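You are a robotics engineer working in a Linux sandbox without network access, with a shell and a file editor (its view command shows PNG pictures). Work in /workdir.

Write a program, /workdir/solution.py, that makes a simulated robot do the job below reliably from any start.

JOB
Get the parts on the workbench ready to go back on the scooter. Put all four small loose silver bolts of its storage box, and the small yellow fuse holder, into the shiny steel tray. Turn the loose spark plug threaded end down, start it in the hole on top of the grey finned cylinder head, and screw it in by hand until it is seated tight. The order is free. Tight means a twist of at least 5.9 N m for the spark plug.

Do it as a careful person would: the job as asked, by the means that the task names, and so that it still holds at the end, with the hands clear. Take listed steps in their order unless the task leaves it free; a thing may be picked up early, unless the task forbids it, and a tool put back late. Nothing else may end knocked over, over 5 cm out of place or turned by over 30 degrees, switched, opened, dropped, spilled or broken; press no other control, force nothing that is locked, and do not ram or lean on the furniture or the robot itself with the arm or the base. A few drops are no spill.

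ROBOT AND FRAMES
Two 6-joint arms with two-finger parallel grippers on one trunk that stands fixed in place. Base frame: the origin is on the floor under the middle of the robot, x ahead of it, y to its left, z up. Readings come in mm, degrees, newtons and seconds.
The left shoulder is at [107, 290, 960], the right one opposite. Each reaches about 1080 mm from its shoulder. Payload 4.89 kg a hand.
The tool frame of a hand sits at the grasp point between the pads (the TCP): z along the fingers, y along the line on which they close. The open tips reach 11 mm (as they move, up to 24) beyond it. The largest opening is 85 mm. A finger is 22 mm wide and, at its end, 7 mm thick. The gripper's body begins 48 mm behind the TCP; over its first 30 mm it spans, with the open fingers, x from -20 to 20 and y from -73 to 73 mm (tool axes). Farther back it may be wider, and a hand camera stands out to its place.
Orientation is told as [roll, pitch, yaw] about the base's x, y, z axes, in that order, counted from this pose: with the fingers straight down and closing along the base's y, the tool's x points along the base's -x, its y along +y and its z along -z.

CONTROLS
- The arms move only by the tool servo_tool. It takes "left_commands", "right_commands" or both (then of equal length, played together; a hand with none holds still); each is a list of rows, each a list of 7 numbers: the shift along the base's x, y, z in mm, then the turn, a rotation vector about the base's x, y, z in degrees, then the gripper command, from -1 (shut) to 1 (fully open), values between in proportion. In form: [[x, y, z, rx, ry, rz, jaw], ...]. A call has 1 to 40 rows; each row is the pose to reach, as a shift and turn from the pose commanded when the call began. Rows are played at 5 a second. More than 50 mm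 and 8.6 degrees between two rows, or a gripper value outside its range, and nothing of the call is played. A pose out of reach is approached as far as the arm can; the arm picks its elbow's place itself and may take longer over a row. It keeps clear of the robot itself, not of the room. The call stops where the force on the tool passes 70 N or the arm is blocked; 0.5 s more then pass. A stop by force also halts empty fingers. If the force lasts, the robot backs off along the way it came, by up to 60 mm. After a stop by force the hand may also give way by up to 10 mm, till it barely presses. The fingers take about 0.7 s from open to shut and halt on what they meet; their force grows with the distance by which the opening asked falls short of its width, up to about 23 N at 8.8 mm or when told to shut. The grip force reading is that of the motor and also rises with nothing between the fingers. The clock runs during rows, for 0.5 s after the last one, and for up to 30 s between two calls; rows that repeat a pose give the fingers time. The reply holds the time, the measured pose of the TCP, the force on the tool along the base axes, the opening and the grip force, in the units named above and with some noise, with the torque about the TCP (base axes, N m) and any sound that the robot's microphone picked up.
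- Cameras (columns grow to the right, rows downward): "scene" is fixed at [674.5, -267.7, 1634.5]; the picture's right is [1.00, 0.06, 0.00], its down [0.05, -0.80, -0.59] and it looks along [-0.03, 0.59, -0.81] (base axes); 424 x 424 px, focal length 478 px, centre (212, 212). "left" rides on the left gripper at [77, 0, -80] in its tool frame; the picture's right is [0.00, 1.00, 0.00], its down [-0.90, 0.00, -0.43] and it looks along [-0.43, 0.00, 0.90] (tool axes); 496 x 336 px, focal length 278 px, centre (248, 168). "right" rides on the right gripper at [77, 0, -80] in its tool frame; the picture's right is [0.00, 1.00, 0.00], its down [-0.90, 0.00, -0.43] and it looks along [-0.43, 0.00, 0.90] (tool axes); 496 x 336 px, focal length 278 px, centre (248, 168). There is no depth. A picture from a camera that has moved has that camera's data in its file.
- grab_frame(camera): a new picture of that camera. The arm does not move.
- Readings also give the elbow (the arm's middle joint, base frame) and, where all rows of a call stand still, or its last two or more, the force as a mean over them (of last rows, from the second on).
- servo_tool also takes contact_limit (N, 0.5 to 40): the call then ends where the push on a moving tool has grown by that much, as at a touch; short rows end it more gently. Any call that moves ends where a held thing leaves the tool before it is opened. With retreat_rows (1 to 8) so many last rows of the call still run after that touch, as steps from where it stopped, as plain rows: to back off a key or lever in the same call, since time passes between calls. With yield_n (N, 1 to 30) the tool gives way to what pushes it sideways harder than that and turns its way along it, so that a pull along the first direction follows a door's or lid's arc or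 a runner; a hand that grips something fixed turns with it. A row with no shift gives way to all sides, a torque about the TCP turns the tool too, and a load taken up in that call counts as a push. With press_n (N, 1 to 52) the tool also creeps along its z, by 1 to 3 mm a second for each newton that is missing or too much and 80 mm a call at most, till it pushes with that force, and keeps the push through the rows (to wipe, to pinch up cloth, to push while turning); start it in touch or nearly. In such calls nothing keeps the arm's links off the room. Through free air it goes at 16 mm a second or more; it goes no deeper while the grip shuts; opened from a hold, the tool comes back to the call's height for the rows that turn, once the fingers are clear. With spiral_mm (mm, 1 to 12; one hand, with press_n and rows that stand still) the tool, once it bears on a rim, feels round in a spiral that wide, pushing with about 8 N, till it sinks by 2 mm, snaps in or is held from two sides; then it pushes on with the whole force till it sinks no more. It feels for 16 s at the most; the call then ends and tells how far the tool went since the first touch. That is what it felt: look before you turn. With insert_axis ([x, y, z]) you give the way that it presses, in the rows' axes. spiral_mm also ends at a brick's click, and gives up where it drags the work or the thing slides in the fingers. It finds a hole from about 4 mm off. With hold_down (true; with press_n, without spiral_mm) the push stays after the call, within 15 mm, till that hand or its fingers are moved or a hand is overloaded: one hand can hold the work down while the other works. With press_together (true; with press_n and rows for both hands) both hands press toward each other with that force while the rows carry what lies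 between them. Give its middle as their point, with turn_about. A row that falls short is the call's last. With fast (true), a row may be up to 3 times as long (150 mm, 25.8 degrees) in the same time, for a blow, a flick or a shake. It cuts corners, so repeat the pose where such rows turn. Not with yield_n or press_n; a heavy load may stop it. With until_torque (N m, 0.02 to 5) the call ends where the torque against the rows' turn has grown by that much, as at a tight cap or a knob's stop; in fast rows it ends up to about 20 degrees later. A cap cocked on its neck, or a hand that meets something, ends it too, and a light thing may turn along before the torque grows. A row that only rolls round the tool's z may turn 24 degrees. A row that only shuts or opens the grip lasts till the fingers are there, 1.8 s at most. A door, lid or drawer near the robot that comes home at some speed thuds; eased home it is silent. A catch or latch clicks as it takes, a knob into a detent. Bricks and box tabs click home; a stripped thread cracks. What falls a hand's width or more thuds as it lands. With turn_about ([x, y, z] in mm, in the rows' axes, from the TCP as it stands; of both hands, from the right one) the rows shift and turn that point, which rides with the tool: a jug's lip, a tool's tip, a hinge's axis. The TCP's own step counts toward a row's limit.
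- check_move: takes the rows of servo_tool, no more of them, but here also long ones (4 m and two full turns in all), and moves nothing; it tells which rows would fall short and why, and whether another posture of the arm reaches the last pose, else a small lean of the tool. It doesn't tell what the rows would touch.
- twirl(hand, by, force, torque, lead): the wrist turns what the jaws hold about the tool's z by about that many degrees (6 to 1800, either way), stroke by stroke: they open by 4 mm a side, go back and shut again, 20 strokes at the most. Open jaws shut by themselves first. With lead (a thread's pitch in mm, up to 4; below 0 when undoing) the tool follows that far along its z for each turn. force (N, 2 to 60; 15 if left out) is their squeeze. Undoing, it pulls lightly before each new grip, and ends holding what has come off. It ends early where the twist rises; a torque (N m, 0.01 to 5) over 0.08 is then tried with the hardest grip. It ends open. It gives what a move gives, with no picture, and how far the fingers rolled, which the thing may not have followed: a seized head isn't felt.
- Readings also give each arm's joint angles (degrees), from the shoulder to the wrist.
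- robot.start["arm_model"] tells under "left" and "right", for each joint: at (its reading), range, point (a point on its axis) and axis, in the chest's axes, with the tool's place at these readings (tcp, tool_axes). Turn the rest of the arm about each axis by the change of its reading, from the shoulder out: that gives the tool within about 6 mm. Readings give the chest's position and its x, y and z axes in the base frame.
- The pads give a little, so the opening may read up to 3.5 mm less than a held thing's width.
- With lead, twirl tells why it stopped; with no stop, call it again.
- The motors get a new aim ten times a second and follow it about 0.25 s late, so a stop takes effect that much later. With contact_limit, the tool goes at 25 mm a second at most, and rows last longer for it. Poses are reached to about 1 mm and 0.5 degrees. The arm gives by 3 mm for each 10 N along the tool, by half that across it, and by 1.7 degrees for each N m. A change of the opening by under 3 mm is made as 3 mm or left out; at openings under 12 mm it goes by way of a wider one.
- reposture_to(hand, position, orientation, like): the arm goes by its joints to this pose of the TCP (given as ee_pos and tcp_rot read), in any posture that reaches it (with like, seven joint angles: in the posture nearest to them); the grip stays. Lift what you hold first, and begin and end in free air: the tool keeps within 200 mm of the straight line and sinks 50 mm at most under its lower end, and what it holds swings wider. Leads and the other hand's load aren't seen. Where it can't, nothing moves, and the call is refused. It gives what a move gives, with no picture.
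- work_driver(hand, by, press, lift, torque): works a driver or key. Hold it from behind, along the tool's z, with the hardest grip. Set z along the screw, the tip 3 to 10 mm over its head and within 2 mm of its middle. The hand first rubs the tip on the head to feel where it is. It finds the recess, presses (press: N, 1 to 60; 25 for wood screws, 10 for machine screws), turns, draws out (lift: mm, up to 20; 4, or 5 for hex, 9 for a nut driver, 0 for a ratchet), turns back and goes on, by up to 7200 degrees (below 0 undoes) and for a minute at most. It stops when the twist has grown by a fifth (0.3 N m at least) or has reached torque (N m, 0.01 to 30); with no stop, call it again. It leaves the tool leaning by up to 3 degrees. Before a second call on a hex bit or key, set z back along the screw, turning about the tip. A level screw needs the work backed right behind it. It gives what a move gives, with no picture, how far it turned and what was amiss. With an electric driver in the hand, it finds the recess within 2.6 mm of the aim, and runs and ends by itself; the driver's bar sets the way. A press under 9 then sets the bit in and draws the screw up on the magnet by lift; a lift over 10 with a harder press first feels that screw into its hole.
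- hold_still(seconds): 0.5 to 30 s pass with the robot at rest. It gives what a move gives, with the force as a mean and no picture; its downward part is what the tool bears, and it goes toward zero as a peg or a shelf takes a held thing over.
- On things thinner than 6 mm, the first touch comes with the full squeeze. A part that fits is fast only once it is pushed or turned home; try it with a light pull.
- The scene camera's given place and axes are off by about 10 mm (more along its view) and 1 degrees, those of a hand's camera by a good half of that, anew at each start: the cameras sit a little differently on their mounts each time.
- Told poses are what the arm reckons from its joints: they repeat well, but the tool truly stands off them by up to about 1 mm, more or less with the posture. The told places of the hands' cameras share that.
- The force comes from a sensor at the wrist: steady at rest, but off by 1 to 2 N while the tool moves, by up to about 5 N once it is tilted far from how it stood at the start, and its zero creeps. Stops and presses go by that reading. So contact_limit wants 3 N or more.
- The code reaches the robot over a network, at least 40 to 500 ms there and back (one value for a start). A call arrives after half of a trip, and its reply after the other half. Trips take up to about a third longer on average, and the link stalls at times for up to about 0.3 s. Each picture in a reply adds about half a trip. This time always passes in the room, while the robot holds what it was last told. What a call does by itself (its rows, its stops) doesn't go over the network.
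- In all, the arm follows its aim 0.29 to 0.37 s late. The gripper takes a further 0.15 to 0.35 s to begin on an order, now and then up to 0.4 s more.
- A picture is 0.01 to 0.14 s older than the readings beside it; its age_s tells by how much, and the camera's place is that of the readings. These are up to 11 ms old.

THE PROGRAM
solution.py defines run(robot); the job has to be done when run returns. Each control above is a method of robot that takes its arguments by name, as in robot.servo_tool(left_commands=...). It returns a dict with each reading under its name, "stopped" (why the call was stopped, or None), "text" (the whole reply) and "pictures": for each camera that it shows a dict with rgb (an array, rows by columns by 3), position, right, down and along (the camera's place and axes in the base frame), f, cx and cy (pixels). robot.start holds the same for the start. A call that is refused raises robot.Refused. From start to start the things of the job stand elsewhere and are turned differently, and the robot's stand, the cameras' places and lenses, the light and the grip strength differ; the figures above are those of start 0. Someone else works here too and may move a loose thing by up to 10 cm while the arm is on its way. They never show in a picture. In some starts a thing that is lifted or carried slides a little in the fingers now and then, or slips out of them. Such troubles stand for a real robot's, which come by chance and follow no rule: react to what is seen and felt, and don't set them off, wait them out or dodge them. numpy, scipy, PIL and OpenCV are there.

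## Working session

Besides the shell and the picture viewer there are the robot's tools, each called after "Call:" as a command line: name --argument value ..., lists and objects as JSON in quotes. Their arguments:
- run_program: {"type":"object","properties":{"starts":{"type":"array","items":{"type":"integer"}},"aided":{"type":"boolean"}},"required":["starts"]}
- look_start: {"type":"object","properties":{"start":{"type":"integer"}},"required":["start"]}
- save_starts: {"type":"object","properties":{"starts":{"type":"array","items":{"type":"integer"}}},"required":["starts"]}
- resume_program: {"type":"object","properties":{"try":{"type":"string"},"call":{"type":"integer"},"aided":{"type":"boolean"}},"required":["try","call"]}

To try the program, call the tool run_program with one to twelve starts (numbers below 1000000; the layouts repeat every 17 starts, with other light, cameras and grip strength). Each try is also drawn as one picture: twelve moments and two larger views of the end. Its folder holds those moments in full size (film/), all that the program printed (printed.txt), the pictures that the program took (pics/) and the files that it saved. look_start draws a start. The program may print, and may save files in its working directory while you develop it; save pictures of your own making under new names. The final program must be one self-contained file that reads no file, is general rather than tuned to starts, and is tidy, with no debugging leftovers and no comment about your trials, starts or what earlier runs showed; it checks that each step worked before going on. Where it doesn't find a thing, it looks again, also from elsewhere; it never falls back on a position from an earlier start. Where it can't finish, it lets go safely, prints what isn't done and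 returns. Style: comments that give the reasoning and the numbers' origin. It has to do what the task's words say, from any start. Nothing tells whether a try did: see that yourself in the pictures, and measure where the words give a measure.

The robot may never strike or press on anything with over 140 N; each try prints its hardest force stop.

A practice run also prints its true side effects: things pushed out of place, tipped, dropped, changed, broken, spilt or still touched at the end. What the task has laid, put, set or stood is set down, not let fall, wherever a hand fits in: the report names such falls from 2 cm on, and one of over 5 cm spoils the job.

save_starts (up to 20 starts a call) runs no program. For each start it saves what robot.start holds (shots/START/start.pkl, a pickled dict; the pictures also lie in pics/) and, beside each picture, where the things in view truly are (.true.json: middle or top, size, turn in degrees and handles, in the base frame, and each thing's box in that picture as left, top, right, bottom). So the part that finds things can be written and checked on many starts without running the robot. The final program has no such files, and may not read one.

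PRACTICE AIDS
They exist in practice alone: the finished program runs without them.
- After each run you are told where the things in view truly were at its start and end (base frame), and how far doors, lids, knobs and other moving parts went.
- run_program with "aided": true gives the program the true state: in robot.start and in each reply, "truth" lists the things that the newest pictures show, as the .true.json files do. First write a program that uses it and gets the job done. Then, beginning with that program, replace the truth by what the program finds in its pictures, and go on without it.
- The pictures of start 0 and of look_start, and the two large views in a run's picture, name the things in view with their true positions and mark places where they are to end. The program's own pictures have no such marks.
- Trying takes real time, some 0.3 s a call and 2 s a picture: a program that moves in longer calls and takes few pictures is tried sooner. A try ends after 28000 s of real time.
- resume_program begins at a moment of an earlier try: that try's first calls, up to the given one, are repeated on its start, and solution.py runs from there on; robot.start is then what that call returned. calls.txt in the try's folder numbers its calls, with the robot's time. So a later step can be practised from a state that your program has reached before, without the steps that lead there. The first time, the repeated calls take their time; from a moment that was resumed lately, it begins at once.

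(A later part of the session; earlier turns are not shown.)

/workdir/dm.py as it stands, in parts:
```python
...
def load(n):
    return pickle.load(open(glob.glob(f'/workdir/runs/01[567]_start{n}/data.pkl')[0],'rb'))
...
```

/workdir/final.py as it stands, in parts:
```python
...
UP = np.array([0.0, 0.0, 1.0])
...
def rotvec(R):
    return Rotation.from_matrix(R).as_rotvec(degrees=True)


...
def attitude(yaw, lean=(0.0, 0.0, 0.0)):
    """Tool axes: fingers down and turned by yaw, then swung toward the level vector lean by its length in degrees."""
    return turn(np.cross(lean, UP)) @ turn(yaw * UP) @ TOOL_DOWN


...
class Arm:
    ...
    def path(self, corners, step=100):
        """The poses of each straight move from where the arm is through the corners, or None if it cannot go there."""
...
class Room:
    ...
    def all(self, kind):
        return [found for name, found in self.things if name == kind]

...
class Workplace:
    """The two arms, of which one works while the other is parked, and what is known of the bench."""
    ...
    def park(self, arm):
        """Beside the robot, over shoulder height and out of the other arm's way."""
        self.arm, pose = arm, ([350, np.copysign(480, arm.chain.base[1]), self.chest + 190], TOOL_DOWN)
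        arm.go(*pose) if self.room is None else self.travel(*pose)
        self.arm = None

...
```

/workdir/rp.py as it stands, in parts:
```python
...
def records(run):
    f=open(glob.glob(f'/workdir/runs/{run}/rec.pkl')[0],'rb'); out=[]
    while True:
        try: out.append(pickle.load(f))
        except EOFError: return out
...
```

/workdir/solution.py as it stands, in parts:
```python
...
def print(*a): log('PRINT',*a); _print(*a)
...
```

```bash
cd /workdir; cat src/h_spanner.py src/i_job.py; cat devtail.txt; cat rp.py; cat lg.sh; cat build.py
```

```text
from g_plug import *

# The spanner, from its middle: the socket's mouth at 77.5 mm, the T bar at -72.5. It lies with the socket raised by 4 degrees.
SPANNER_OUTLINE = np.vstack([block((5, 77.5), (-11, 11), (-11, 11), 12), block((-78, 5), (-6, 6), (-6, 6), 12),
                             block((-78, -67), (-90, 90), (-5, 5), 12)])
MOUTH, BAR = 77.5, -72.5
TIGHT, AIM = 5.9, 7.2                   # N m: what is asked, and that with a margin for the sensor and the socket's drag


def lying(work, spanner):
    """The axes and the middle of the spanner as it lies on the bench."""
    return turn(spanner.yaw * UP) @ turn([0, -4.4, 0]), at(spanner.point, work.bench + 10.6)


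def shaft_grips(work, spanner, home, arms):
    """The shaft, near the centre of weight, between fingers that lean toward the socket; the same hold must reach its home.

    The shaft has twelve flats and rolls off its edges, so the hand is rolled by 15 degrees to meet two flats.
    """
    for arm, lean, rolled in product(arms, (28, 35, 20), (15, -15)):
        poses = []
        for axes, middle in lying(work, spanner), lying(work, home):
            R, p = axes @ turn([rolled, 0, 0]) @ attitude(180, (lean - 4.4, 0, 0)), middle - 14 * axes[:, 0]
            # The finger tips go as deep as they can, their lowest corner 1.5 mm over the bench.
            p = p + R[:, 2] * ((p + hand_points(24) @ R.T)[:, 2].min() - work.bench - 1.5) / -R[2, 2]
            poses += [(p, R), (p + 60 * UP, R)]
        yield Option(abs(lean - 28) / 4, arm, 24, poses)


def take_spanner(work, home):
    room, spanner = work.room, work.known("spanner")
    room.take(spanner)
    option = work.choose(shaft_grips(work, spanner, home, work.arms))
    room.put("spanner", spanner)
    if option:
        work.use(option.arm)
        spanner = work.examine("spanner", spanner)
        room.take(spanner)
        option = work.choose(shaft_grips(work, spanner, home, [work.arm]))
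    if option is None:
        raise Trouble("the spanner lies where it cannot be taken")
    axes, middle = lying(work, spanner)
    work.pick(option, (9, 15), middle + SPANNER_OUTLINE @ axes.T, deeper=2.5)
    return as_held(work, axes, middle + MOUTH * axes[:, 0])


def lay_spanner(work, hold, home):
    """Lays the spanner down as it lay at first, but up to 15 mm farther from its neighbours."""
    arm, (axes, middle) = work.arm, lying(work, home)
    R = axes @ hold.axes.T
    p = middle + MOUTH * axes[:, 0] - R @ hold.foot
    points = p + np.vstack([hand_points(25), arm.load]) @ R.T
    shifts = [shift for shift in [np.zeros(3)] + [15 * heading(angle) for angle in range(0, 360, 30)] if arm.reaches((p + shift, R))]
    shift = max(shifts, key=lambda shift: min(work.room.clearance(points + shift), 18), default=None)
    if shift is None or not work.set_down(p + shift, R, early=10):
        raise Trouble("the spanner does not come to lie in its place")
    work.room.put("spanner", home._replace(point=home.point + shift))


def fit_socket(work, hold, centre, corners):
    """Lowers the socket over the plug, its T bar along the hexagon's corners, and lets go. Returns the hold's yaw."""
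    arm, options = work.arm, []
    for yaw in corners + np.arange(30, 360, 60):
        # The hand has to get there again when the spanner has turned by some 20 degrees.
        poses = [upright(hold, centre + height * UP, yaw - turned) for turned, height in ((0, 62), (0, 0), (25, 0), (25, 62))]
        options.append(Option(abs(wrap(yaw - 10 - bearing(centre - arm.chain.base))) / 15, arm, 40, poses))
    option = work.choose(options)
    if option is None:
        raise Trouble("the hand has no room to set the spanner on the plug")
    (above, R), mouth = option.poses[0], lambda: arm.p + arm.R @ hold.foot - centre
    work.travel(above, R)
    arm.go(above, R, within=0.7)
    arm.feel(above - 68 * UP, R, step=3, limit=5)
    # The mouth may land on the terminal, 47 mm over the boss, or on the ceramic, 39; from the collar down, 17, it is guided.
    for _ in range(3):
        if mouth()[2] > 25:
            arm.play([np.zeros(6)] * 2, press_n=6, insert_axis=[0, 0, -1], spiral_mm=6)
    # Over the plug, and not beside it, the socket is held from both sides.
    arm.play([[0, 0, 3, 0, 0, 0]])
    across, forces = unit(np.cross(arm.R[:, 2], UP)), []
    for shift in 4, -8, 4:
        arm.play([np.r_[shift * across, 0, 0, 0]] * 3)
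        forces.append(arm.force @ across)
    if mouth()[2] > 25 or np.linalg.norm(mouth()[:2]) > 8 or forces[1] - forces[0] < 2:
        arm.move(at(arm.p, above[2]), arm.R)
        raise Trouble("the socket does not go over the plug")
    # If it still stands on the hexagon's corners, it sinks by its own weight once it is turned.
    yaw, arm.load = yaw_of(hold, arm.R), None
    arm.grip(40)
    work.fix("standing spanner", centre)
    arm.go(arm.p - 70 * arm.R[:, 2], arm.R)
    return yaw


def lever(work, centre, yaw):
    """Turns the T bar with the flanks of the open fingers, as a pure couple. Returns the twist reached and the spanner's new yaw."""
    middle, options = centre + (MOUTH - BAR - 2) * UP, []
    for arm, lean, back in product(work.arms, (0, 6, 12), (0, 180)):
        # The fingers start 45 degrees off the bar and meet it at 20; the plug is tight some 15 degrees later.
        R = attitude(yaw + back + 45, lean * heading(bearing(centre - arm.chain.base) + 30))
        poses = [(middle + 45 * UP, R), (middle + 20 * UP, turn(-85 * UP) @ R)]
        options.append(Option(lean + np.linalg.norm(centre - arm.chain.base) / 100, arm, 85, poses))
    option = work.choose(options)
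    if option is None:
        raise Trouble("no arm reaches the spanner's T bar")
    work.use(option.arm)
    arm, (above, R) = option.arm, option.poses[0]
    arm.opening = 85
    work.travel(above, R)
    arm.go(above, R, within=1)
    if arm.feel(middle, R, step=5):
        arm.go(above, R)
        raise Trouble("the fingers do not get past the T bar")
    arm.rest()
    free, twist, asked = arm.moment[2], 0.0, 0
    while twist < AIM and asked < 80:
        # Arm and seat together take up at most 0.6 N m for each degree that is asked.
        step = np.clip((AIM - twist) / 0.6, 0.8, 6)
        if arm.play([[0, 0, 0, 0, 0, -step / 2]] + [[0, 0, 0, 0, 0, -step]] * 3):
            break
        twist, asked = arm.moment[2] - free, asked + step
    yaw += min(wrap(bearing(arm.R[:, 1]) - bearing(R[:, 1])) + 25, 0)
    arm.play([[0, 0, 0, 0, 0, 3 * k] for k in range(1, 10)])
    arm.move(above, R)
    return twist, yaw


def pull_spanner(work, arm, hold, centre, yaw):
    """Takes the spanner off the plug with the same hold as before, so that it will lie on the same side."""
    work.use(arm)
    p, R = upright(hold, centre, yaw)
    arm.opening = 40
    work.travel(p - 130 * R[:, 2], R)
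    arm.go(p - 40 * R[:, 2], R, within=1)
    arm.feel(p, R, step=8, limit=5)
    if 9 < arm.grip(0) < 15:
        arm.load = hold.foot + (SPANNER_OUTLINE - [MOUTH, 0, 0]) @ hold.axes.T
        if not arm.feel(p + 62 * UP, R, step=3, limit=20):
            return work.fix("standing spanner", None)
    arm.load = None
    arm.grip(40)
    arm.go(arm.p - 130 * R[:, 2], R)
    raise Trouble("the spanner does not come off the plug")


class Tightening:
    """The fingers slip over the hexagon at about 0.5 N m, so the last few degrees are turned with the hand spanner."""

    def __init__(self, centre, corners):
        self.centre, self.corners = centre, corners
        self.twist = 0.0
        self.home = None                # where the spanner lay at first
        self.standing = None            # the arm, hold and yaw with which it was left on the plug

    def advance(self, work):
        """Goes on from wherever the spanner is, till the plug is tight and the spanner back in its place."""
        if work.room.all("spanner") or not self.standing:
            spanner, self.standing = work.known("spanner"), None
            self.home = self.home or spanner
            work.fix("standing spanner", None)
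            # Half of the 5 cm and 30 degrees by which it may be out of place.
            if self.twist >= TIGHT and np.linalg.norm(spanner.point - self.home.point) < 25 and abs(wrap(spanner.yaw - self.home.yaw)) < 15:
                return
            hold = take_spanner(work, self.home)
            if self.twist < TIGHT:
                self.standing = work.arm, hold, fit_socket(work, hold, self.centre, self.corners)
        if self.standing:
            arm, hold, yaw = self.standing
            for _ in range(3):
                if self.twist < AIM:
                    twist, yaw = lever(work, self.centre, yaw)
                    self.twist, self.standing, self.corners = max(twist, self.twist), (arm, hold, yaw), yaw + 90
            pull_spanner(work, arm, hold, self.centre, yaw)
            self.standing = None
        lay_spanner(work, hold, self.home)
        if self.twist < TIGHT:
            raise Trouble(f"the twist rose to {self.twist:.1f} N m only")
from h_spanner import *


def persist(work, step, *arguments, tries=5):
    """Does a step. After a trouble the hand lets go, the bench is looked over anew and the step is begun again."""
    for left in reversed(range(tries)):
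        try:
            return step(work, *arguments)
        except Trouble as trouble:
            print(f"Trouble: {trouble}")
            work.let_go()
            if not left:
                raise
            work.survey()


def fit_plug(work):
    """Starts the plug, screws it down with the fingers and tightens it. Returns what is not done."""
    undone, last = "the plug is not started in its hole", None
    try:
        hole = persist(work, start_plug)
        undone = "the plug is not screwed down"
        last = Tightening(*persist(work, run_down, hole, tries=2))
        undone = "the plug is not tight"
        persist(work, last.advance)
    except Trouble:
        return ["the spanner is not back in its place" if last and last.twist >= TIGHT else undone]
    print(f"The plug is tight with {last.twist:.1f} N m.")
    return []


def run(robot):
    work, undone = Workplace(robot), []
    try:
        work.survey()
        # The plug comes first: should it slip out and land in the tray, that is still empty.
        undone += fit_plug(work)
        undone += tidy_up(work)
        if work.arm:
            work.park(work.arm)
    except (Trouble, robot.Refused) as trouble:
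        undone.append(f"the rest of the job, as {trouble}")
    print("Not done: " + "; ".join(undone) if undone else "The job is done.")


# ---- dev only
import sys; sys.path.insert(0,'/workdir')
from devlog import Spy,log,trace,short,traceback,truth
class _G:
    def __getattr__(s,k): return globals()[k]
    def __setattr__(s,k,v): globals()[k]=v
trace(Workplace,'examine','pick','set_down','let_go')
trace(_G(),'sight_hole','plug_top','find_flats','start_thread','lay_plug_out','fit_socket','lever','pull_spanner','lay_spanner','stow','tidy_up','run_down')
_survey=Workplace.survey
def _s(w):
    _survey(w); log('survey',w.bench,[(k,short(f)) for k,f in w.room.things])
Workplace.survey=_s
_run,_print=run,print
def print(*a): log('PRINT',*a); _print(*a)
def run(robot):
    try: _run(Spy(robot))
    except Exception: log(traceback.format_exc()); raise
    log('END')
"""offline access to a recorded run"""
import glob,pickle,re
from dm import *
def records(run):
    f=open(glob.glob(f'/workdir/runs/{run}/rec.pkl')[0],'rb'); out=[]
    while True:
        try: out.append(pickle.load(f))
        except EOFError: return out
class Replay:
    class Refused(Exception): pass
    def __init__(s,run): s.rec=records(run); s.start=s.rec[0][2]; s.k=0
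    def __getattr__(s,name):
        def g(**k):
            s.k+=1; n,_,rep=s.rec[s.k]; assert n==name,(s.k,n,name); return rep
        return g
def run_views(run):
    """all views of a run (with .call, .rgb), cameras calibrated from the first 18"""
    from b_views import View,Camera,calibrate,rough_level
    import os
    rec=records(run); C={'left':Camera(),'right':Camera()}; V=[]; w={}
    for k,(n,a,rep) in enumerate(rec):
        for s in C:
            if s+'_grip_width' in rep: w[s]=rep[s+'_grip_width']
        if n=='grab_frame' and a['camera'] in C:
            s=a['camera']; v=View(rep['pictures'][s],C[s],w[s]); v.call=k; v.side=s; v.rgb=rep['pictures'][s]['rgb'].astype(np.float32); v.truth=rep.get('truth'); V.append(v)
    for c in C.values(): c.learn_wood([v for v in V[:20] if v.camera is c])
    p=glob.glob(f'/workdir/runs/{run}/')[0]+'cal.pkl'
    if not os.path.exists(p):
        b,m=calibrate(V[:20],rough_level(V[:20],range(760,850,10))); pickle.dump((b,m,{s:C[s].mount for s in C}),open(p,'wb'))
    b,m,M=pickle.load(open(p,'rb'))
    for s in C: C[s].mount[:]=M[s]
    T={}
    for n,a,rep in rec[:66]:
        for t in rep.get('truth') or []:
            L=T.setdefault(t['name'],[])
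            if all(np.linalg.norm(np.subtract(t['centre'],o['centre']))>5 for o in L): L.append(t)
    return V,b,m,T
def colour(chart):
    l,w,g=np.moveaxis(chart.tones+[0,0.65,0.03],-1,0)
    rgb=np.dstack([l+w/2-g/3,l+2*g/3,l-w/2-g/3]); return (np.exp(rgb)*130*chart.seen[...,None])[::-1]
def restore(work,run):
    """gives a Workplace the room of a recorded run's first survey"""
    V,b,m,T=run_views(run)
    work.bench,work.marks=b,m
    work.cameras={a:next(v.camera for v in V if v.side==a.side) for a in work.arms}
    work.sweep=lambda:V[:20]; work.park=lambda a:None
    work.survey(); del work.sweep,work.park; work.surveys=1
def sweeps(run):
    """the survey sweeps of a run: (views, truth by name), with bench and marks"""
    V,b,m,_=run_views(run)
    import re
    ends=[int(x) for x in re.findall(r'#(\d+) survey',open(glob.glob(f'/workdir/runs/{run}/log.txt')[0]).read())]
    out=[]
    for e in ends:
        S=[v for v in V if e-64<v.call<=e and abs(v.told[0][2]-1200)<6]
        T={}
        for v in S:
            for t in v.truth or []:
                L=T.setdefault(t['name'],[])
                if all(np.linalg.norm(np.subtract(t['centre'],o['centre']))>5 for o in L): L.append(t)
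        out.append((S,T))
    return out,b,m
#!/bin/bash
# short log of a run
grep -v "stopped: stopped\|PRINT\|let_go\| stow .*-> None\|examine  tray" /workdir/runs/$1*/log.txt | sed -e "s/'//g" -e 's/  */ /g' -e 's/ \[[0-9]*s\]$//' | awk '{ if ($3=="survey") print substr($0,1,'${2:-520}'); else print substr($0,1,200)}'
"""python build.py [dev]: joins src/*.py into solution.py (final) or writes the logging driver"""
import glob,re,sys
parts=[open(p).read() for p in sorted(glob.glob('/workdir/src/[a-z]_*.py'))]
body=[re.sub(r'^(from|import) .*\n','',s,flags=re.M).strip('\n') for s in parts]
text=open('/workdir/src/head.txt').read()+'\n'+'\n\n\n'.join(body)+'\n'
open('/workdir/final.py','w').write(text)
if sys.argv[1:]==['dev']: text+=open('/workdir/devtail.txt').read()
open('/workdir/solution.py','w').write(text)
```

```bash
cd /workdir; ls; ls shots | tr '\n' ' '; cat dm.py; cat t_v.py; cat devlog.py
```

```text
__pycache__
build.py
cal.pkl
cal0.pkl
cal1.pkl
dev.py
devlog.py
devtail.txt
dm.py
final.py
lg.sh
mont.py
pics
rp.py
runs
shots
show.py
solution.py
src
start0
t_b.py
t_bolt.py
t_cal.py
t_f.py
t_h.py
t_mos.py
t_r.py
t_s.py
t_t.py
t_v.py
t_x.py
t_y.py
v
0 1 10 11 12 13 14 15 16 2 3 4 5 6 7 8 9 import sys,pickle,cv2,numpy as np,glob
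def load(n):
    return pickle.load(open(glob.glob(f'/workdir/runs/01[567]_start{n}/data.pkl')[0],'rb'))
ALL=[0,6,13,18,19,20,21,22,24,25,26,27,28,29,31,32,33,34,9,16,12]
def sheet(ims,cols,out,labels=None,scale=1):
    ims=[np.ascontiguousarray(cv2.resize(np.clip(i,0,255).astype(np.uint8),None,fx=scale,fy=scale,interpolation=cv2.INTER_CUBIC if scale>1 else cv2.INTER_AREA)) for i in ims]
    ims=[i if i.ndim==3 else cv2.cvtColor(i,cv2.COLOR_GRAY2RGB) for i in ims]
    if labels:
        for i,l in zip(ims,labels): cv2.putText(i,str(l),(3,13),0,0.45,(255,255,0),1)
    h=max(i.shape[0] for i in ims); w=max(i.shape[1] for i in ims)
    ims=[cv2.copyMakeBorder(i,0,h-i.shape[0],0,w-i.shape[1],0) for i in ims]
    while len(ims)%cols: ims.append(np.zeros_like(ims[0]))
    cv2.imwrite(out,np.vstack([np.hstack(ims[r:r+cols]) for r in range(0,len(ims),cols)])[...,::-1])
sys.path.insert(0,'/workdir/src')
np.set_printoptions(precision=2,suppress=True,linewidth=160)
def views(n,tags=None):
    from b_views import View,Camera
    d=load(n); bench,M=pickle.load(open('/workdir/cal.pkl','rb'))[n]
    C={s:Camera() for s in M}; V=[]
    for s in d['shots']:
        v=View(s['pic'],C[s['side']],s['width']); v.shot=s; v.rgb=s['pic']['rgb'].astype(np.float32); V.append(v)
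    for s in C: C[s].mount[:]=M[s]; C[s].learn_wood([v for v in V if v.camera is C[s] and v.shot['tag'] in('survey','calib')])
    return d,bench,[v for v in V if tags is None or v.shot['tag'] in tags]
def things(d,name): return [t for t in d['T'] if t['name']==name]
from rp import *
from i_job import *
ims=[]
for run,k,pt in (('030_start1',0,(331,251)),('030_start1',1,(331,251)),('030_start6',0,(230,236)),('030_start6',1,(230,236)),('030_start13',1,(538,-80)),('030_start13',2,(538,-80)),('030_start13',3,(538,-80)),('030_start13',1,(1090,-293)),('030_start13',1,(905,-277)),('030_start13',2,(955,-94)),('030_start13',7,(971,-348)),('030_start1',4,(904,96))):
    if not ims or run!=last: S,b,m=sweeps(run); last=run
    V,T=S[k]; room=Room(V,b,m); c=Chart(V,Patch([*pt,b+9],60,1.2))
    print(run,k,len(V),pt,'top',room.on_top(np.array([*pt,b])),'bulky',room.bulky[room.cells(np.array([*pt,b]))],'carved',room.carved[room.cells(np.array([*pt,b]))],[(round(f.score,2),f.point[:2]) for f in find_bolts(c)],find(V,PLUG,np.array([*pt,b]),15).score,[t['centre'] for t in T.get('spark plug',[])])
    ims.append(colour(c))
sheet(ims,6,'v/a.png',scale=3)
"""dev only: logs calls of the job's methods with their results"""
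import sys,time,pickle,traceback,numpy as np
sys.path.insert(0,'/workdir/src')
np.set_printoptions(precision=1,suppress=True,linewidth=200)
OUT=open('log.txt','w'); REC=open('rec.pkl','wb'); STATE={'clock':0,'truth':{}, 'n':0}
def log(*a): print('%6.1f #%d'%(STATE['clock'],STATE['n']),*a,file=OUT,flush=True)
class Spy:
    def __init__(s,robot): s.r=robot; s.start=robot.start; s.Refused=robot.Refused; s.note(robot.start); pickle.dump(('start',{},robot.start),REC)
    def note(s,rep):
        STATE['clock']=rep.get('clock',STATE['clock']); STATE['rep']=rep
        T=rep.get('truth') or []
        for name in {t['name'] for t in T}: STATE['truth'][name]=[t for t in T if t['name']==name]
        if rep.get('stopped'): log('   stopped:',rep['stopped'][:70])
        for l in rep.get('text','').split('\n'):
            if 'sound' in l.lower() or 'heard' in l.lower(): log('   ',l[:150])
    def __getattr__(s,name):
        f=getattr(s.r,name)
        def g(**k):
            rep=f(**k); STATE['n']+=1; s.note(rep); pickle.dump((name,k,rep),REC); REC.flush(); return rep
        return g
def short(x):
    if hasattr(x,'_fields') and 'poses' in x._fields:
        from a_motion import yaw_and_lean
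        y,l=yaw_and_lean(x.poses[0][1]); return f'Opt({x.cost:.1f} {x.arm.side} {x.opening:.0f} {x.poses[0][0]} yaw {y:.0f} lean {l[:2]})'
    if hasattr(x,'_fields') and 'foot' in x._fields: return f'Hold({x.axes[:,0]*100} {x.foot})'
    if hasattr(x,'_fields') and 'score' not in x._fields: return 'shape%d'%x.radius
    if hasattr(x,'_fields'): return f'F({x.score:.2f} {x.point} {x.yaw if x.yaw is None else round(x.yaw)})'
    if isinstance(x,np.ndarray): return str(x) if x.size<=3 else ''
    if isinstance(x,(tuple,list)): return '('+','.join(short(v) for v in x[:6])+')'
    if isinstance(x,(str,int,bool,type(None))): return str(x)
    if isinstance(x,float): return '%.1f'%x
    return ''
def trace(owner,*names):
    for name in names:
        def make(f,name):
            def g(*a,**k):
                t=time.process_time()
                try: r=f(*a,**k)
                except Exception as e: log(name,' '.join(short(x) for x in a),'!!',type(e).__name__,e); raise
                log(name,' '.join(short(x) for x in a),'->',short(r),'[%.0fs]'%(time.process_time()-t)); return r
            return g
        setattr(owner,name,make(getattr(owner,name),name))
def truth(name): return [(t['centre'],t['yaw'],t['tilt']) for t in STATE['truth'].get(name,[])]
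```

```bash
cd /workdir; python - <<'E'
import json,glob,numpy as np
for s in range(17):
    T={}
    for f in glob.glob(f'shots/{s}/**/*.true.json',recursive=True):
        d=json.load(open(f)); d=d['things'] if isinstance(d,dict) and 'things' in d else d
        for t in d:
            L=T.setdefault(t['name'],[])
            c=t.get('centre') or t.get('top')
            if all(np.linalg.norm(np.subtract(c,o))>5 for o in L): L.append(c)
    if s==0: print(list(T))
    print(s,{k:[tuple(int(v) for v in c[:2]) for c in L] for k,L in T.items() if any(w in k for w in('bolt','fuse','plug','tray','head'))})
E
```

```text
['box bolt', 'parts tray', 'fuse holder', 'cylinder head', 'drive case cover', 'plug spanner', 'lid', 'spark plug']
0 {'box bolt': [(818, 31), (740, 66), (650, 39), (598, 143)], 'parts tray': [(827, 163)], 'fuse holder': [(812, 321)], 'cylinder head': [(905, 368)], 'plug spanner': [(766, 635)], 'spark plug': [(697, 245)]}
1 {'box bolt': [(450, -107), (420, -27), (331, 251), (356, 1)], 'parts tray': [(550, -20)], 'fuse holder': [(517, 269)], 'cylinder head': [(750, 70)], 'spark plug': [(516, 130)], 'plug spanner': [(840, 357)]}
2 {'box bolt': [(450, -207), (420, -127), (532, 63), (523, 240)], 'parts tray': [(550, -120)], 'fuse holder': [(362, 91)], 'cylinder head': [(750, -30)], 'spark plug': [(516, 30)], 'plug spanner': [(840, 257)]}
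3 {'box bolt': [(500, -257), (470, -177), (702, -153), (532, 227)], 'parts tray': [(600, -170)], 'fuse holder': [(454, -57)], 'cylinder head': [(800, -80)], 'spark plug': [(566, -20)]}
4 {'box bolt': [(450, -207), (420, -127), (512, 128), (555, 221)], 'parts tray': [(577, -92)], 'fuse holder': [(365, -166)], 'cylinder head': [(750, -30)], 'spark plug': [(516, 30)], 'plug spanner': [(840, 257)]}
5 {'box bolt': [(400, -57), (308, 92), (409, 20)], 'parts tray': [(411, -168)], 'fuse holder': [(370, 161)], 'cylinder head': [(700, 120)], 'spark plug': [(466, 180)], 'plug spanner': [(790, 407)]}
6 {'box bolt': [(350, -7), (320, 73), (301, 116), (230, 236)], 'parts tray': [(472, 115)], 'fuse holder': [(254, 153)], 'cylinder head': [(650, 170)], 'plug spanner': [(740, 457)], 'spark plug': [(416, 230)]}
7 {'box bolt': [(400, -157), (370, -77), (454, -184), (478, 31)], 'parts tray': [(500, -70)], 'fuse holder': [(330, 172)], 'cylinder head': [(700, 20)], 'spark plug': [(466, 80)], 'plug spanner': [(790, 307)]}
8 {'box bolt': [(400, -257), (370, -177), (505, 53), (318, 133)], 'parts tray': [(500, -170)], 'fuse holder': [(286, -21)], 'cylinder head': [(700, -80)], 'plug spanner': [(790, 207)], 'spark plug': [(466, -20)]}
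9 {'box bolt': [(350, -7), (320, 73), (313, 286), (307, 248)], 'parts tray': [(450, 80)], 'fuse holder': [(339, 390)], 'cylinder head': [(650, 170)], 'spark plug': [(416, 230)], 'plug spanner': [(740, 457)]}
10 {'box bolt': [(500, -257), (470, -177), (486, 14), (485, 210)], 'parts tray': [(600, -115)], 'fuse holder': [(559, 51)], 'cylinder head': [(800, -80)], 'spark plug': [(566, -20)]}
11 {'box bolt': [(350, -307), (320, -227), (303, 35), (373, -144)], 'parts tray': [(450, -220)], 'fuse holder': [(365, 16)], 'cylinder head': [(650, -130)], 'spark plug': [(416, -70)], 'plug spanner': [(740, 157)]}
12 {'box bolt': [(747, -111), (669, -75), (639, -132), (514, -2)], 'parts tray': [(757, 21)], 'fuse holder': [(466, 64)], 'cylinder head': [(834, 226)], 'plug spanner': [(695, 493)], 'spark plug': [(626, 103)]}
13 {'box bolt': [(550, -307), (520, -227), (652, -5), (523, 142)], 'parts tray': [(650, -220)], 'fuse holder': [(451, -286)], 'cylinder head': [(850, -130)], 'spark plug': [(616, -70)]}
14 {'box bolt': [(450, -7), (420, 73), (508, -30), (441, 273)], 'parts tray': [(550, 80)], 'fuse holder': [(360, 204)], 'cylinder head': [(750, 170)], 'plug spanner': [(840, 457)], 'spark plug': [(516, 230)]}
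15 {'box bolt': [(400, 43), (370, 123), (422, 122), (604, 249)], 'parts tray': [(500, 130)], 'fuse holder': [(353, 267)], 'cylinder head': [(700, 220)], 'plug spanner': [(790, 507)], 'spark plug': [(466, 280)]}
16 {'box bolt': [(400, -257), (370, -177), (390, 33), (461, 293)], 'parts tray': [(481, -109)], 'fuse holder': [(376, 113)], 'cylinder head': [(700, -80)], 'plug spanner': [(790, 207)], 'spark plug': [(466, -20)]}
```

```bash
cd /workdir; ./lg.sh 030_start6 200 | head -14; cat show.py
```

```text
 81.2 #65 survey 799.465922404196 [(head, F(1.10 [651. 168.5 897.5] 0)), (tray, F(1.00 [472.5 113.5 824.5] 170)), (spanner, F(1.18 [741.5 455.5 810.5] 90)), (fuse, F(0.83 [252. 165.5 809.5] 286)), (pl
 133.2 #77 sight_hole (,,) [651. 168.5 897.5] -> ([650.6 169. 898.4],0.5)
 140.2 #81 examine plug F(1.08 [417.5 228.5 808.5] 1) -> F(1.16 [418.5 228.5 808.5] 1)
 156.9 #89 pick Opt(8.4 right 30 [393.4 228.1 824.6] yaw -179 lean [45. 0.8]) (8,13) !! Trouble the right arm fell short of [393. 228. 853.]
 241.0 #155 survey 799.465922404196 [(head, F(1.10 [651. 168.5 897.5] 0)), (tray, F(1.02 [472.5 113. 824.5] 171)), (spanner, F(1.18 [741.5 456. 810.5] 90)), (fuse, F(0.97 [249. 166. 809.5] 295)), (plu
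 284.0 #164 sight_hole (,,) [651. 168.5 897.5] -> ([650.5 168.8 898.3],0.5)
 290.3 #167 examine plug F(1.14 [417. 228.5 808.5] 1) -> F(1.14 [418.5 228.5 808.5] 1)
 304.3 #173 pick Opt(8.4 right 30 [393.4 228.1 824.6] yaw -179 lean [45. 0.8]) (8,13) !! Trouble the right arm fell short of [393. 228. 873.]
 385.0 #236 survey 799.465922404196 [(head, F(1.10 [651. 168.5 897.5] 0)), (tray, F(1.00 [473. 113. 824.5] 171)), (spanner, F(1.18 [741. 455. 810.5] 90)), (plug, F(1.10 [417.5 228. 808.5] -1)), (bolt,
 427.9 #245 sight_hole (,,) [651. 168.5 897.5] -> ([650.6 168.9 898.1],0.6)
 433.9 #248 examine plug F(1.10 [417.5 228. 808.5] -1) -> F(1.14 [419. 228.5 808.5] 1)
 444.2 #253 pick Opt(0.1 left 36 [427. 228.6 825.6] yaw 1 lean [0. 0.]) (9,21) -> None
 455.4 #261 set_down [423.2 232.7 825.6] -> True
 455.4 #261 lay_plug_out F(1.14 [419. 228.5 808.5] 1) [650.6 168.9 897.5] -> F(1.00 [420. 240. 808.5] -67)
import sys
from rp import *
from a_motion import *
rec=records(sys.argv[1]); a,b=int(sys.argv[2]),int(sys.argv[3])
foot=np.array([float(v) for v in sys.argv[4].split(',')]) if len(sys.argv)>4 else np.zeros(3)
np.set_printoptions(precision=1,suppress=True,linewidth=220)
side='left'
for k in range(max(a-30,0),min(b+1,len(rec))):
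    n,arg,r=rec[k]
    for s in('left','right'):
        if s+'_commands' in arg: side=s
    if k<a: continue
    if n=='grab_frame': print(k,'frame',[(t['name'],t['centre'],t.get('yaw'),t.get('tilt')) for t in r.get('truth') or [] if t['name'] in('plug spanner','spark plug')]); continue
    R=Rotation.from_euler('xyz',r[side+'_tcp_rot'],degrees=True).as_matrix()@TOOL_DOWN; p=np.array(r[side+'_ee_pos'])
    rows=arg.get(side+'_commands',[[0]*7]); y,l=yaw_and_lean(R)
    print(k,'%.1f'%r['clock'],side[0],len(rows),np.array(rows[-1]),{x:v for x,v in arg.items() if 'comm' not in x and x!='turn_about'},'p',p+R@foot,'y%.1f'%y,l[:2],'F',np.array(r[side+'_ft_force']),'M',np.round(r[side+'_moment'],2).tolist(),'w',r[side+'_grip_width'],'STOP' if r['stopped'] else '')
```

```bash
cd /workdir; cat > solution.py <<'E'
import sys; sys.path.insert(0,'/workdir/src')
from i_job import *
def run(robot):
    work=Workplace(robot)
    for arm in work.arms: work.park(arm)
    arm=work.arms[1]
    for goal in [(np.array([393.4,228.1,824.6]),attitude(-179,(45,0.8,0))),(np.array([500.,0,824.6]),attitude(0)),(np.array([280.,-220,1120]),attitude(0)),(np.array([230.,236,825]),attitude(0))]:
        legs=arm.path([(goal[0]+150*UP,goal[1]),goal],step=100)
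        if legs is None: print('no path'); continue
        poses=[x for l in legs for x in l][::-1][::3][::-1]
        rows=[[float(v) for v in np.r_[p-arm.p,rotvec(R@arm.R.T),0]] for p,R in poses]
        r=robot.check_move(right_commands=rows)
        print(len(rows),{k:v for k,v in r.items() if k!='pictures'})
E
```

```text
(no output)
```

Call:
run_program --starts '[6]' --aided true

```text
start 6: the program ran to its end; ended at 5 s after 6 calls; force stops 0; side effects: none; picture: runs/031_start6/film.png
truly, at the start (base frame, mm): box bolt middle [350.0, -7.0, 807.0], turned -93.0 degrees; parts tray middle [472.0, 115.0, 812.0], turned -9.0 degrees; box bolt middle [320.0, 73.0, 807.0], turned -96.0 degrees; box bolt middle [301.0, 116.0, 811.0], turned 21.0 degrees; box bolt middle [230.0, 236.0, 811.0], turned 61.0 degrees; fuse holder middle [254.0, 153.0, 806.0], turned -66.0 degrees; cylinder head middle [650.0, 170.0, 849.0], turned -90.0 degrees; scooter battery middle [670.0, -50.0, 850.0], turned -15.0 degrees; drive case cover middle [550.0, 419.0, 813.0], turned -90.0 degrees; 8 mm T-wrench middle [565.0, -102.0, 806.0], turned 0.0 degrees; plug spanner middle [740.0, 457.0, 811.0], turned 0.0 degrees; spark plug middle [416.0, 230.0, 808.0], turned -90.0 degrees; air box lid middle [880.0, -120.0, 871.0], turned -90.0 degrees; lid middle [910.0, 510.0, 1015.0], turned -80.0 degrees; measuring jug middle [890.0, 150.0, 872.0], turned -90.0 degrees; air filter box middle [880.0, -100.0, 825.0], turned -90.0 degrees
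truly, at the end (base frame, mm): box bolt middle [350.0, -7.0, 807.0], turned -93.0 degrees; parts tray middle [472.0, 115.0, 812.0], turned -9.0 degrees; box bolt middle [320.0, 73.0, 807.0], turned -96.0 degrees; box bolt middle [301.0, 116.0, 811.0], turned 21.0 degrees; box bolt middle [230.0, 236.0, 811.0], turned 61.0 degrees; fuse holder middle [254.0, 153.0, 806.0], turned -66.0 degrees; cylinder head middle [650.0, 170.0, 849.0], turned -90.0 degrees; drive case cover middle [550.0, 419.0, 813.0], turned -90.0 degrees; spark plug middle [416.0, 230.0, 808.0], turned -90.0 degrees
': 'box bolt', 'centre': [230.0, 236.0, 811.0], 'size': [14.0, 14.0, 22.0], 'yaw': 61.0, 'tilt': 0, 'foot_top_z': [800.0, 821.0]}, {'name': 'fuse holder', 'centre': [254.0, 153.0, 806.0], 'size': [64.0, 18.0, 12.0], 'yaw': -66.0, 'tilt': 0, 'foot_top_z': [800.0, 812.0]}, {'name': 'cylinder head', 'centre': [650.0, 170.0, 849.0], 'size': [190.0, 176.0, 98.0], 'yaw': -90.0, 'tilt': 0, 'foot_top_z': [800.0, 898.0]}, {'name': 'drive case cover', 'centre': [550.0, 419.0, 813.0], 'size': [272.0, 140.0, 27.0], 'yaw': -90.0, 'tilt': 0, 'foot_top_z': [800.0, 827.0]}, {'name': 'spark plug', 'centre': [416.0, 230.0, 808.0], 'size': [18.0, 16.0, 66.0], 'yaw': -90.0, 'tilt': 90, 'foot_top_z': [800.0, 816.0]}]}
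4 {'stopped': None, 'text': 'right hand would fall short: row 4 (row 4: the arm would meet the other arm; short by 85.0 mm and 0.0 degrees; no clear posture reaches the last pose from here; it does with the tool turned by [11.0, 11.0, 0.0] degrees about the base axes)', 'right hand would fall short': 'row 4 (row 4: the arm would meet the other arm; short by 85.0 mm and 0.0 degrees; no clear posture reaches the last pose from here; it does with the tool turned by [11.0, 11.0, 0.0] degrees about the base axes)', 'truth': [{'name': 'box bolt', 'centre': [350.0, -7.0, 807.0], 'size': [14.0, 14.0, 22.0], 'yaw': -93.0, 'tilt': 90, 'foot_top_z': [800.0, 814.0]}, {'name': 'parts tray', 'centre': [472.0, 115.0, 812.0], 'size': [160.0, 110.0, 25.0], 'yaw': -9.0, 'tilt': 0, 'foot_top_z': [800.0, 825.0]}, {'name': 'box bolt', 'centre': [320.0, 73.0, 807.0], 'size': [14.0, 14.0, 22.0], 'yaw': -96.0, 'tilt': 90, 'foot_top_z': [800.0, 814.0]}, {'name': 'box bolt', 'centre': [301.0, 116.0, 811.0], 'size': [14.0, 14.0, 22.0], 'yaw': 21.0, 'tilt': 0, 'foot_top_z': [800.0, 821.0]}, {'name': 'box bolt', 'centre': [230.0, 236.0, 811.0], 'size': [14.0, 14.0, 22.0], 'yaw': 61.0, 'tilt': 0, 'foot_top_z': [800.0, 821.0]}, {'name': 'fuse holder', 'centre': [254.0, 153.0, 806.0], 'size': [64.0, 18.0, 12.0], 'yaw': -66.0, 'tilt': 0, 'foot_top_z': [800.0, 812.0]}, {'name': 'cylinder head', 'centre': [650.0, 170.0, 849.0], 'size': [190.0, 176.0, 98.0], 'yaw': -90.0, 'tilt': 0, 'foot_top_z': [800.0, 898.0]}, {'name': 'drive case cover', 'centre': [550.0, 419.0, 813.0], 'size': [272.0, 140.0, 27.0], 'yaw': -90.0, 'tilt': 0, 'foot_top_z': [800.0, 827.0]}, {'name': 'spark plug', 'centre': [416.0, 230.0, 808.0], 'size': [18.0, 16.0, 66.0], 'yaw': -90.0, 'tilt': 90, 'foot_top_z': [800.0, 816.0]}]}
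```

```bash
cd /workdir; cut -c1-420 runs/031_start6/printed.txt | sed "s/'truth.*//"; python - <<'E'
import pickle,numpy as np
s=pickle.load(open('shots/6/start.pkl','rb'))
for k,v in s['arm_model']['left'].items(): print(k,v)
E
```

```text
11 {'stopped': None, 'text': 'right hand would fall short: row 11 (row 11: joint 6 at its end (1 is at the shoulder); short by 23.0 mm and 51.0 degrees; no clear posture reaches the last pose from here; it does with the tool turned by [11.0, 0.0, 11.0] degrees about the base axes)', 'right hand would fall short': 'row 11 (row 11: joint 6 at its end (1 is at the shoulder); short by 23.0 mm and 51.0 degrees; no clear p
3 {'stopped': None, 'text': 'every row is in reach', 'every row is in reach': '', 
2 {'stopped': None, 'text': 'every row is in reach', 'every row is in reach': '', 
4 {'stopped': None, 'text': 'right hand would fall short: row 4 (row 4: the arm would meet the other arm; short by 85.0 mm and 0.0 degrees; no clear posture reaches the last pose from here; it does with the tool turned by [11.0, 11.0, 0.0] degrees about the base axes)', 'right hand would fall short': 'row 4 (row 4: the arm would meet the other arm; short by 85.0 mm and 0.0 degrees; no clear posture reaches the last p
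at [-25.09, -5.69, 0.0, 102.7, 97.1, 89.94, -25.18]
range [[-170.0, 170.0], [-95.0, 112.0], [0.0, 0.0], [2.0, 164.0], [-66.0, 273.0], [-170.0, 170.0], [-175.0, 175.0]]
point [[60.0, 420.0, 0.0], [118.5, 295.0, 0.0], [118.5, 295.0, 0.0], [24.8, 395.8, 422.9], [377.2, 560.8, 375.0], [431.0, 445.8, 375.0], [521.8, 488.2, 275.2]]
axis [[0.0, 0.0, -1.0], [-0.4241, 0.9056, 0.0], [0.0, 0.0, 0.0], [-0.4241, 0.9056, 0.0], [0.4241, -0.9056, 0.0], [0.9056, 0.4241, 0.0016], [-0.0019, 0.0003, 1.0]]
slides [False, False, False, False, False, False, False]
tcp [522.1, 488.1, 133.2]
tool_axes [[-1.0, 0.0015, -0.0019], [0.0015, 1.0, -0.0002], [0.0019, -0.0003, -1.0]]
```

```bash
cd /workdir; grep -o "right hand would fall short: [^']*" runs/031_start6/printed.txt; python - <<'E'
from rp import *
rec=records('030_start6')
for k in range(82,90):
    n,a,r=rec[k]; print(k,n,[x for x in a],r.get('right_ee_pos'),r.get('right_tcp_rot'),r.get('right_joint angles'),r.get('right_elbow'),r.get('left_joint angles'))
print(rec[88][2]['text'][:900])
E
```

```text
right hand would fall short: row 11 (row 11: joint 6 at its end (1 is at the shoulder); short by 23.0 mm and 51.0 degrees; no clear posture reaches the last pose from here; it does with the tool turned by [11.0, 0.0, 11.0] degrees about the base axes)
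right hand would fall short: row 4 (row 4: the arm would meet the other arm; short by 85.0 mm and 0.0 degrees; no clear posture reaches the last pose from here; it does with the tool turned by [11.0, 11.0, 0.0] degrees about the base axes)
82 servo_tool ['left_commands'] [349.9, -480.0, 1150.1] [-0.3, 0.0, -0.1] [-38.4, -31.5, 0.0, 111.3, 79.9, 90.2, -38.3] [-109.8, -275.9, 1321.7] [-39.1, -31.6, 0.0, 111.2, 79.5, 89.5, -39.4]
83 servo_tool ['left_commands'] [349.8, -480.0, 1150.1] [-0.3, 0.0, -0.1] [-38.4, -31.5, 0.0, 111.3, 79.9, 90.2, -38.3] [-110.0, -277.1, 1322.0] [-38.8, -31.6, 0.0, 111.3, 79.9, 90.0, -38.6]
84 servo_tool ['left_commands'] [349.8, -480.0, 1150.2] [-0.3, 0.0, -0.1] [-38.4, -31.5, 0.0, 111.3, 79.9, 90.2, -38.3] [-110.0, -277.1, 1322.0] [-38.2, -31.2, 0.0, 111.2, 79.8, 90.3, -37.9]
85 servo_tool ['right_commands'] [388.8, 153.8, 1018.5] [-15.3, 37.7, 157.1] [60.2, 20.5, 0.0, 99.3, 143.3, 123.6, -109.4] [128.2, -287.0, 1357.9] [-38.2, -31.2, 0.0, 111.2, 79.8, 90.3, -37.9]
86 servo_tool ['right_commands'] [393.6, 228.0, 1002.3] [0.0, 45.0, -179.0] [64.2, 31.0, 0.0, 88.4, 143.5, 129.2, -125.4] [149.0, -220.0, 1324.1] [-38.2, -31.2, 0.0, 111.2, 79.8, 90.3, -38.0]
87 servo_tool ['right_commands'] [393.5, 228.2, 880.6] [-0.1, 45.1, -179.1] [64.2, 40.8, 0.0, 93.1, 158.2, 129.2, -125.5] [173.9, -167.1, 1282.1] [-38.2, -31.2, 0.0, 111.2, 79.8, 90.3, -38.0]
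88 servo_tool ['right_commands'] [393.5, 228.2, 880.8] [-0.1, 45.0, -179.1] [64.2, 40.8, 0.0, 93.1, 158.2, 129.1, -125.5] [173.9, -167.1, 1282.1] [-38.2, -31.2, 0.0, 111.2, 79.8, 90.3, -38.0]
89 servo_tool ['right_commands'] [393.5, 228.2, 880.8] [-0.1, 45.0, -179.1] [64.2, 40.8, 0.0, 93.1, 158.2, 129.1, -125.5] [173.9, -167.1, 1282.1] [-38.2, -31.2, 0.0, 111.2, 79.8, 90.3, -38.0]
clock: 156.0
left_ee_pos: [350.7, 479.9, 1149.3]
left_tcp_rot: [0.1, 0.3, 0.2]
left_ft_force: [-0.3, -0.2, -0.1]
left_moment: [0.02, -0.03, 0.0]
left_grip_width: 85.1
left_grip_force: 0.1
left_joint angles: [-38.2, -31.2, 0.0, 111.2, 79.8, 90.3, -38.0]
left_elbow: [-109.2, 279.1, 1323.8]
right_ee_pos: [393.5, 228.2, 880.8]
right_tcp_rot: [-0.1, 45.0, -179.1]
right_ft_force: [1.0, 1.6, -0.6]
right_moment: [-0.19, -0.01, -0.13]
right_grip_width: 30.0
right_grip_force: 0.1
right_joint angles: [64.2, 40.8, 0.0, 93.1, 158.2, 129.1, -125.5]
right_elbow: [173.9, -167.1, 1282.1]
right hand out of reach, approached as far as the arm can: row 1 (row 1: the arm would meet the other arm; short by 28.0 mm and 0.0 degrees)
right joints allow a turn about the tool's z of: [300.0, -50.0]
chest position: [0.1, -0.1, 960.0]
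chest axes: [[1.0, 0.0, 0.0], [0.0, 1.0, 0.0], [0.0, 0.0, 1.0]]
```

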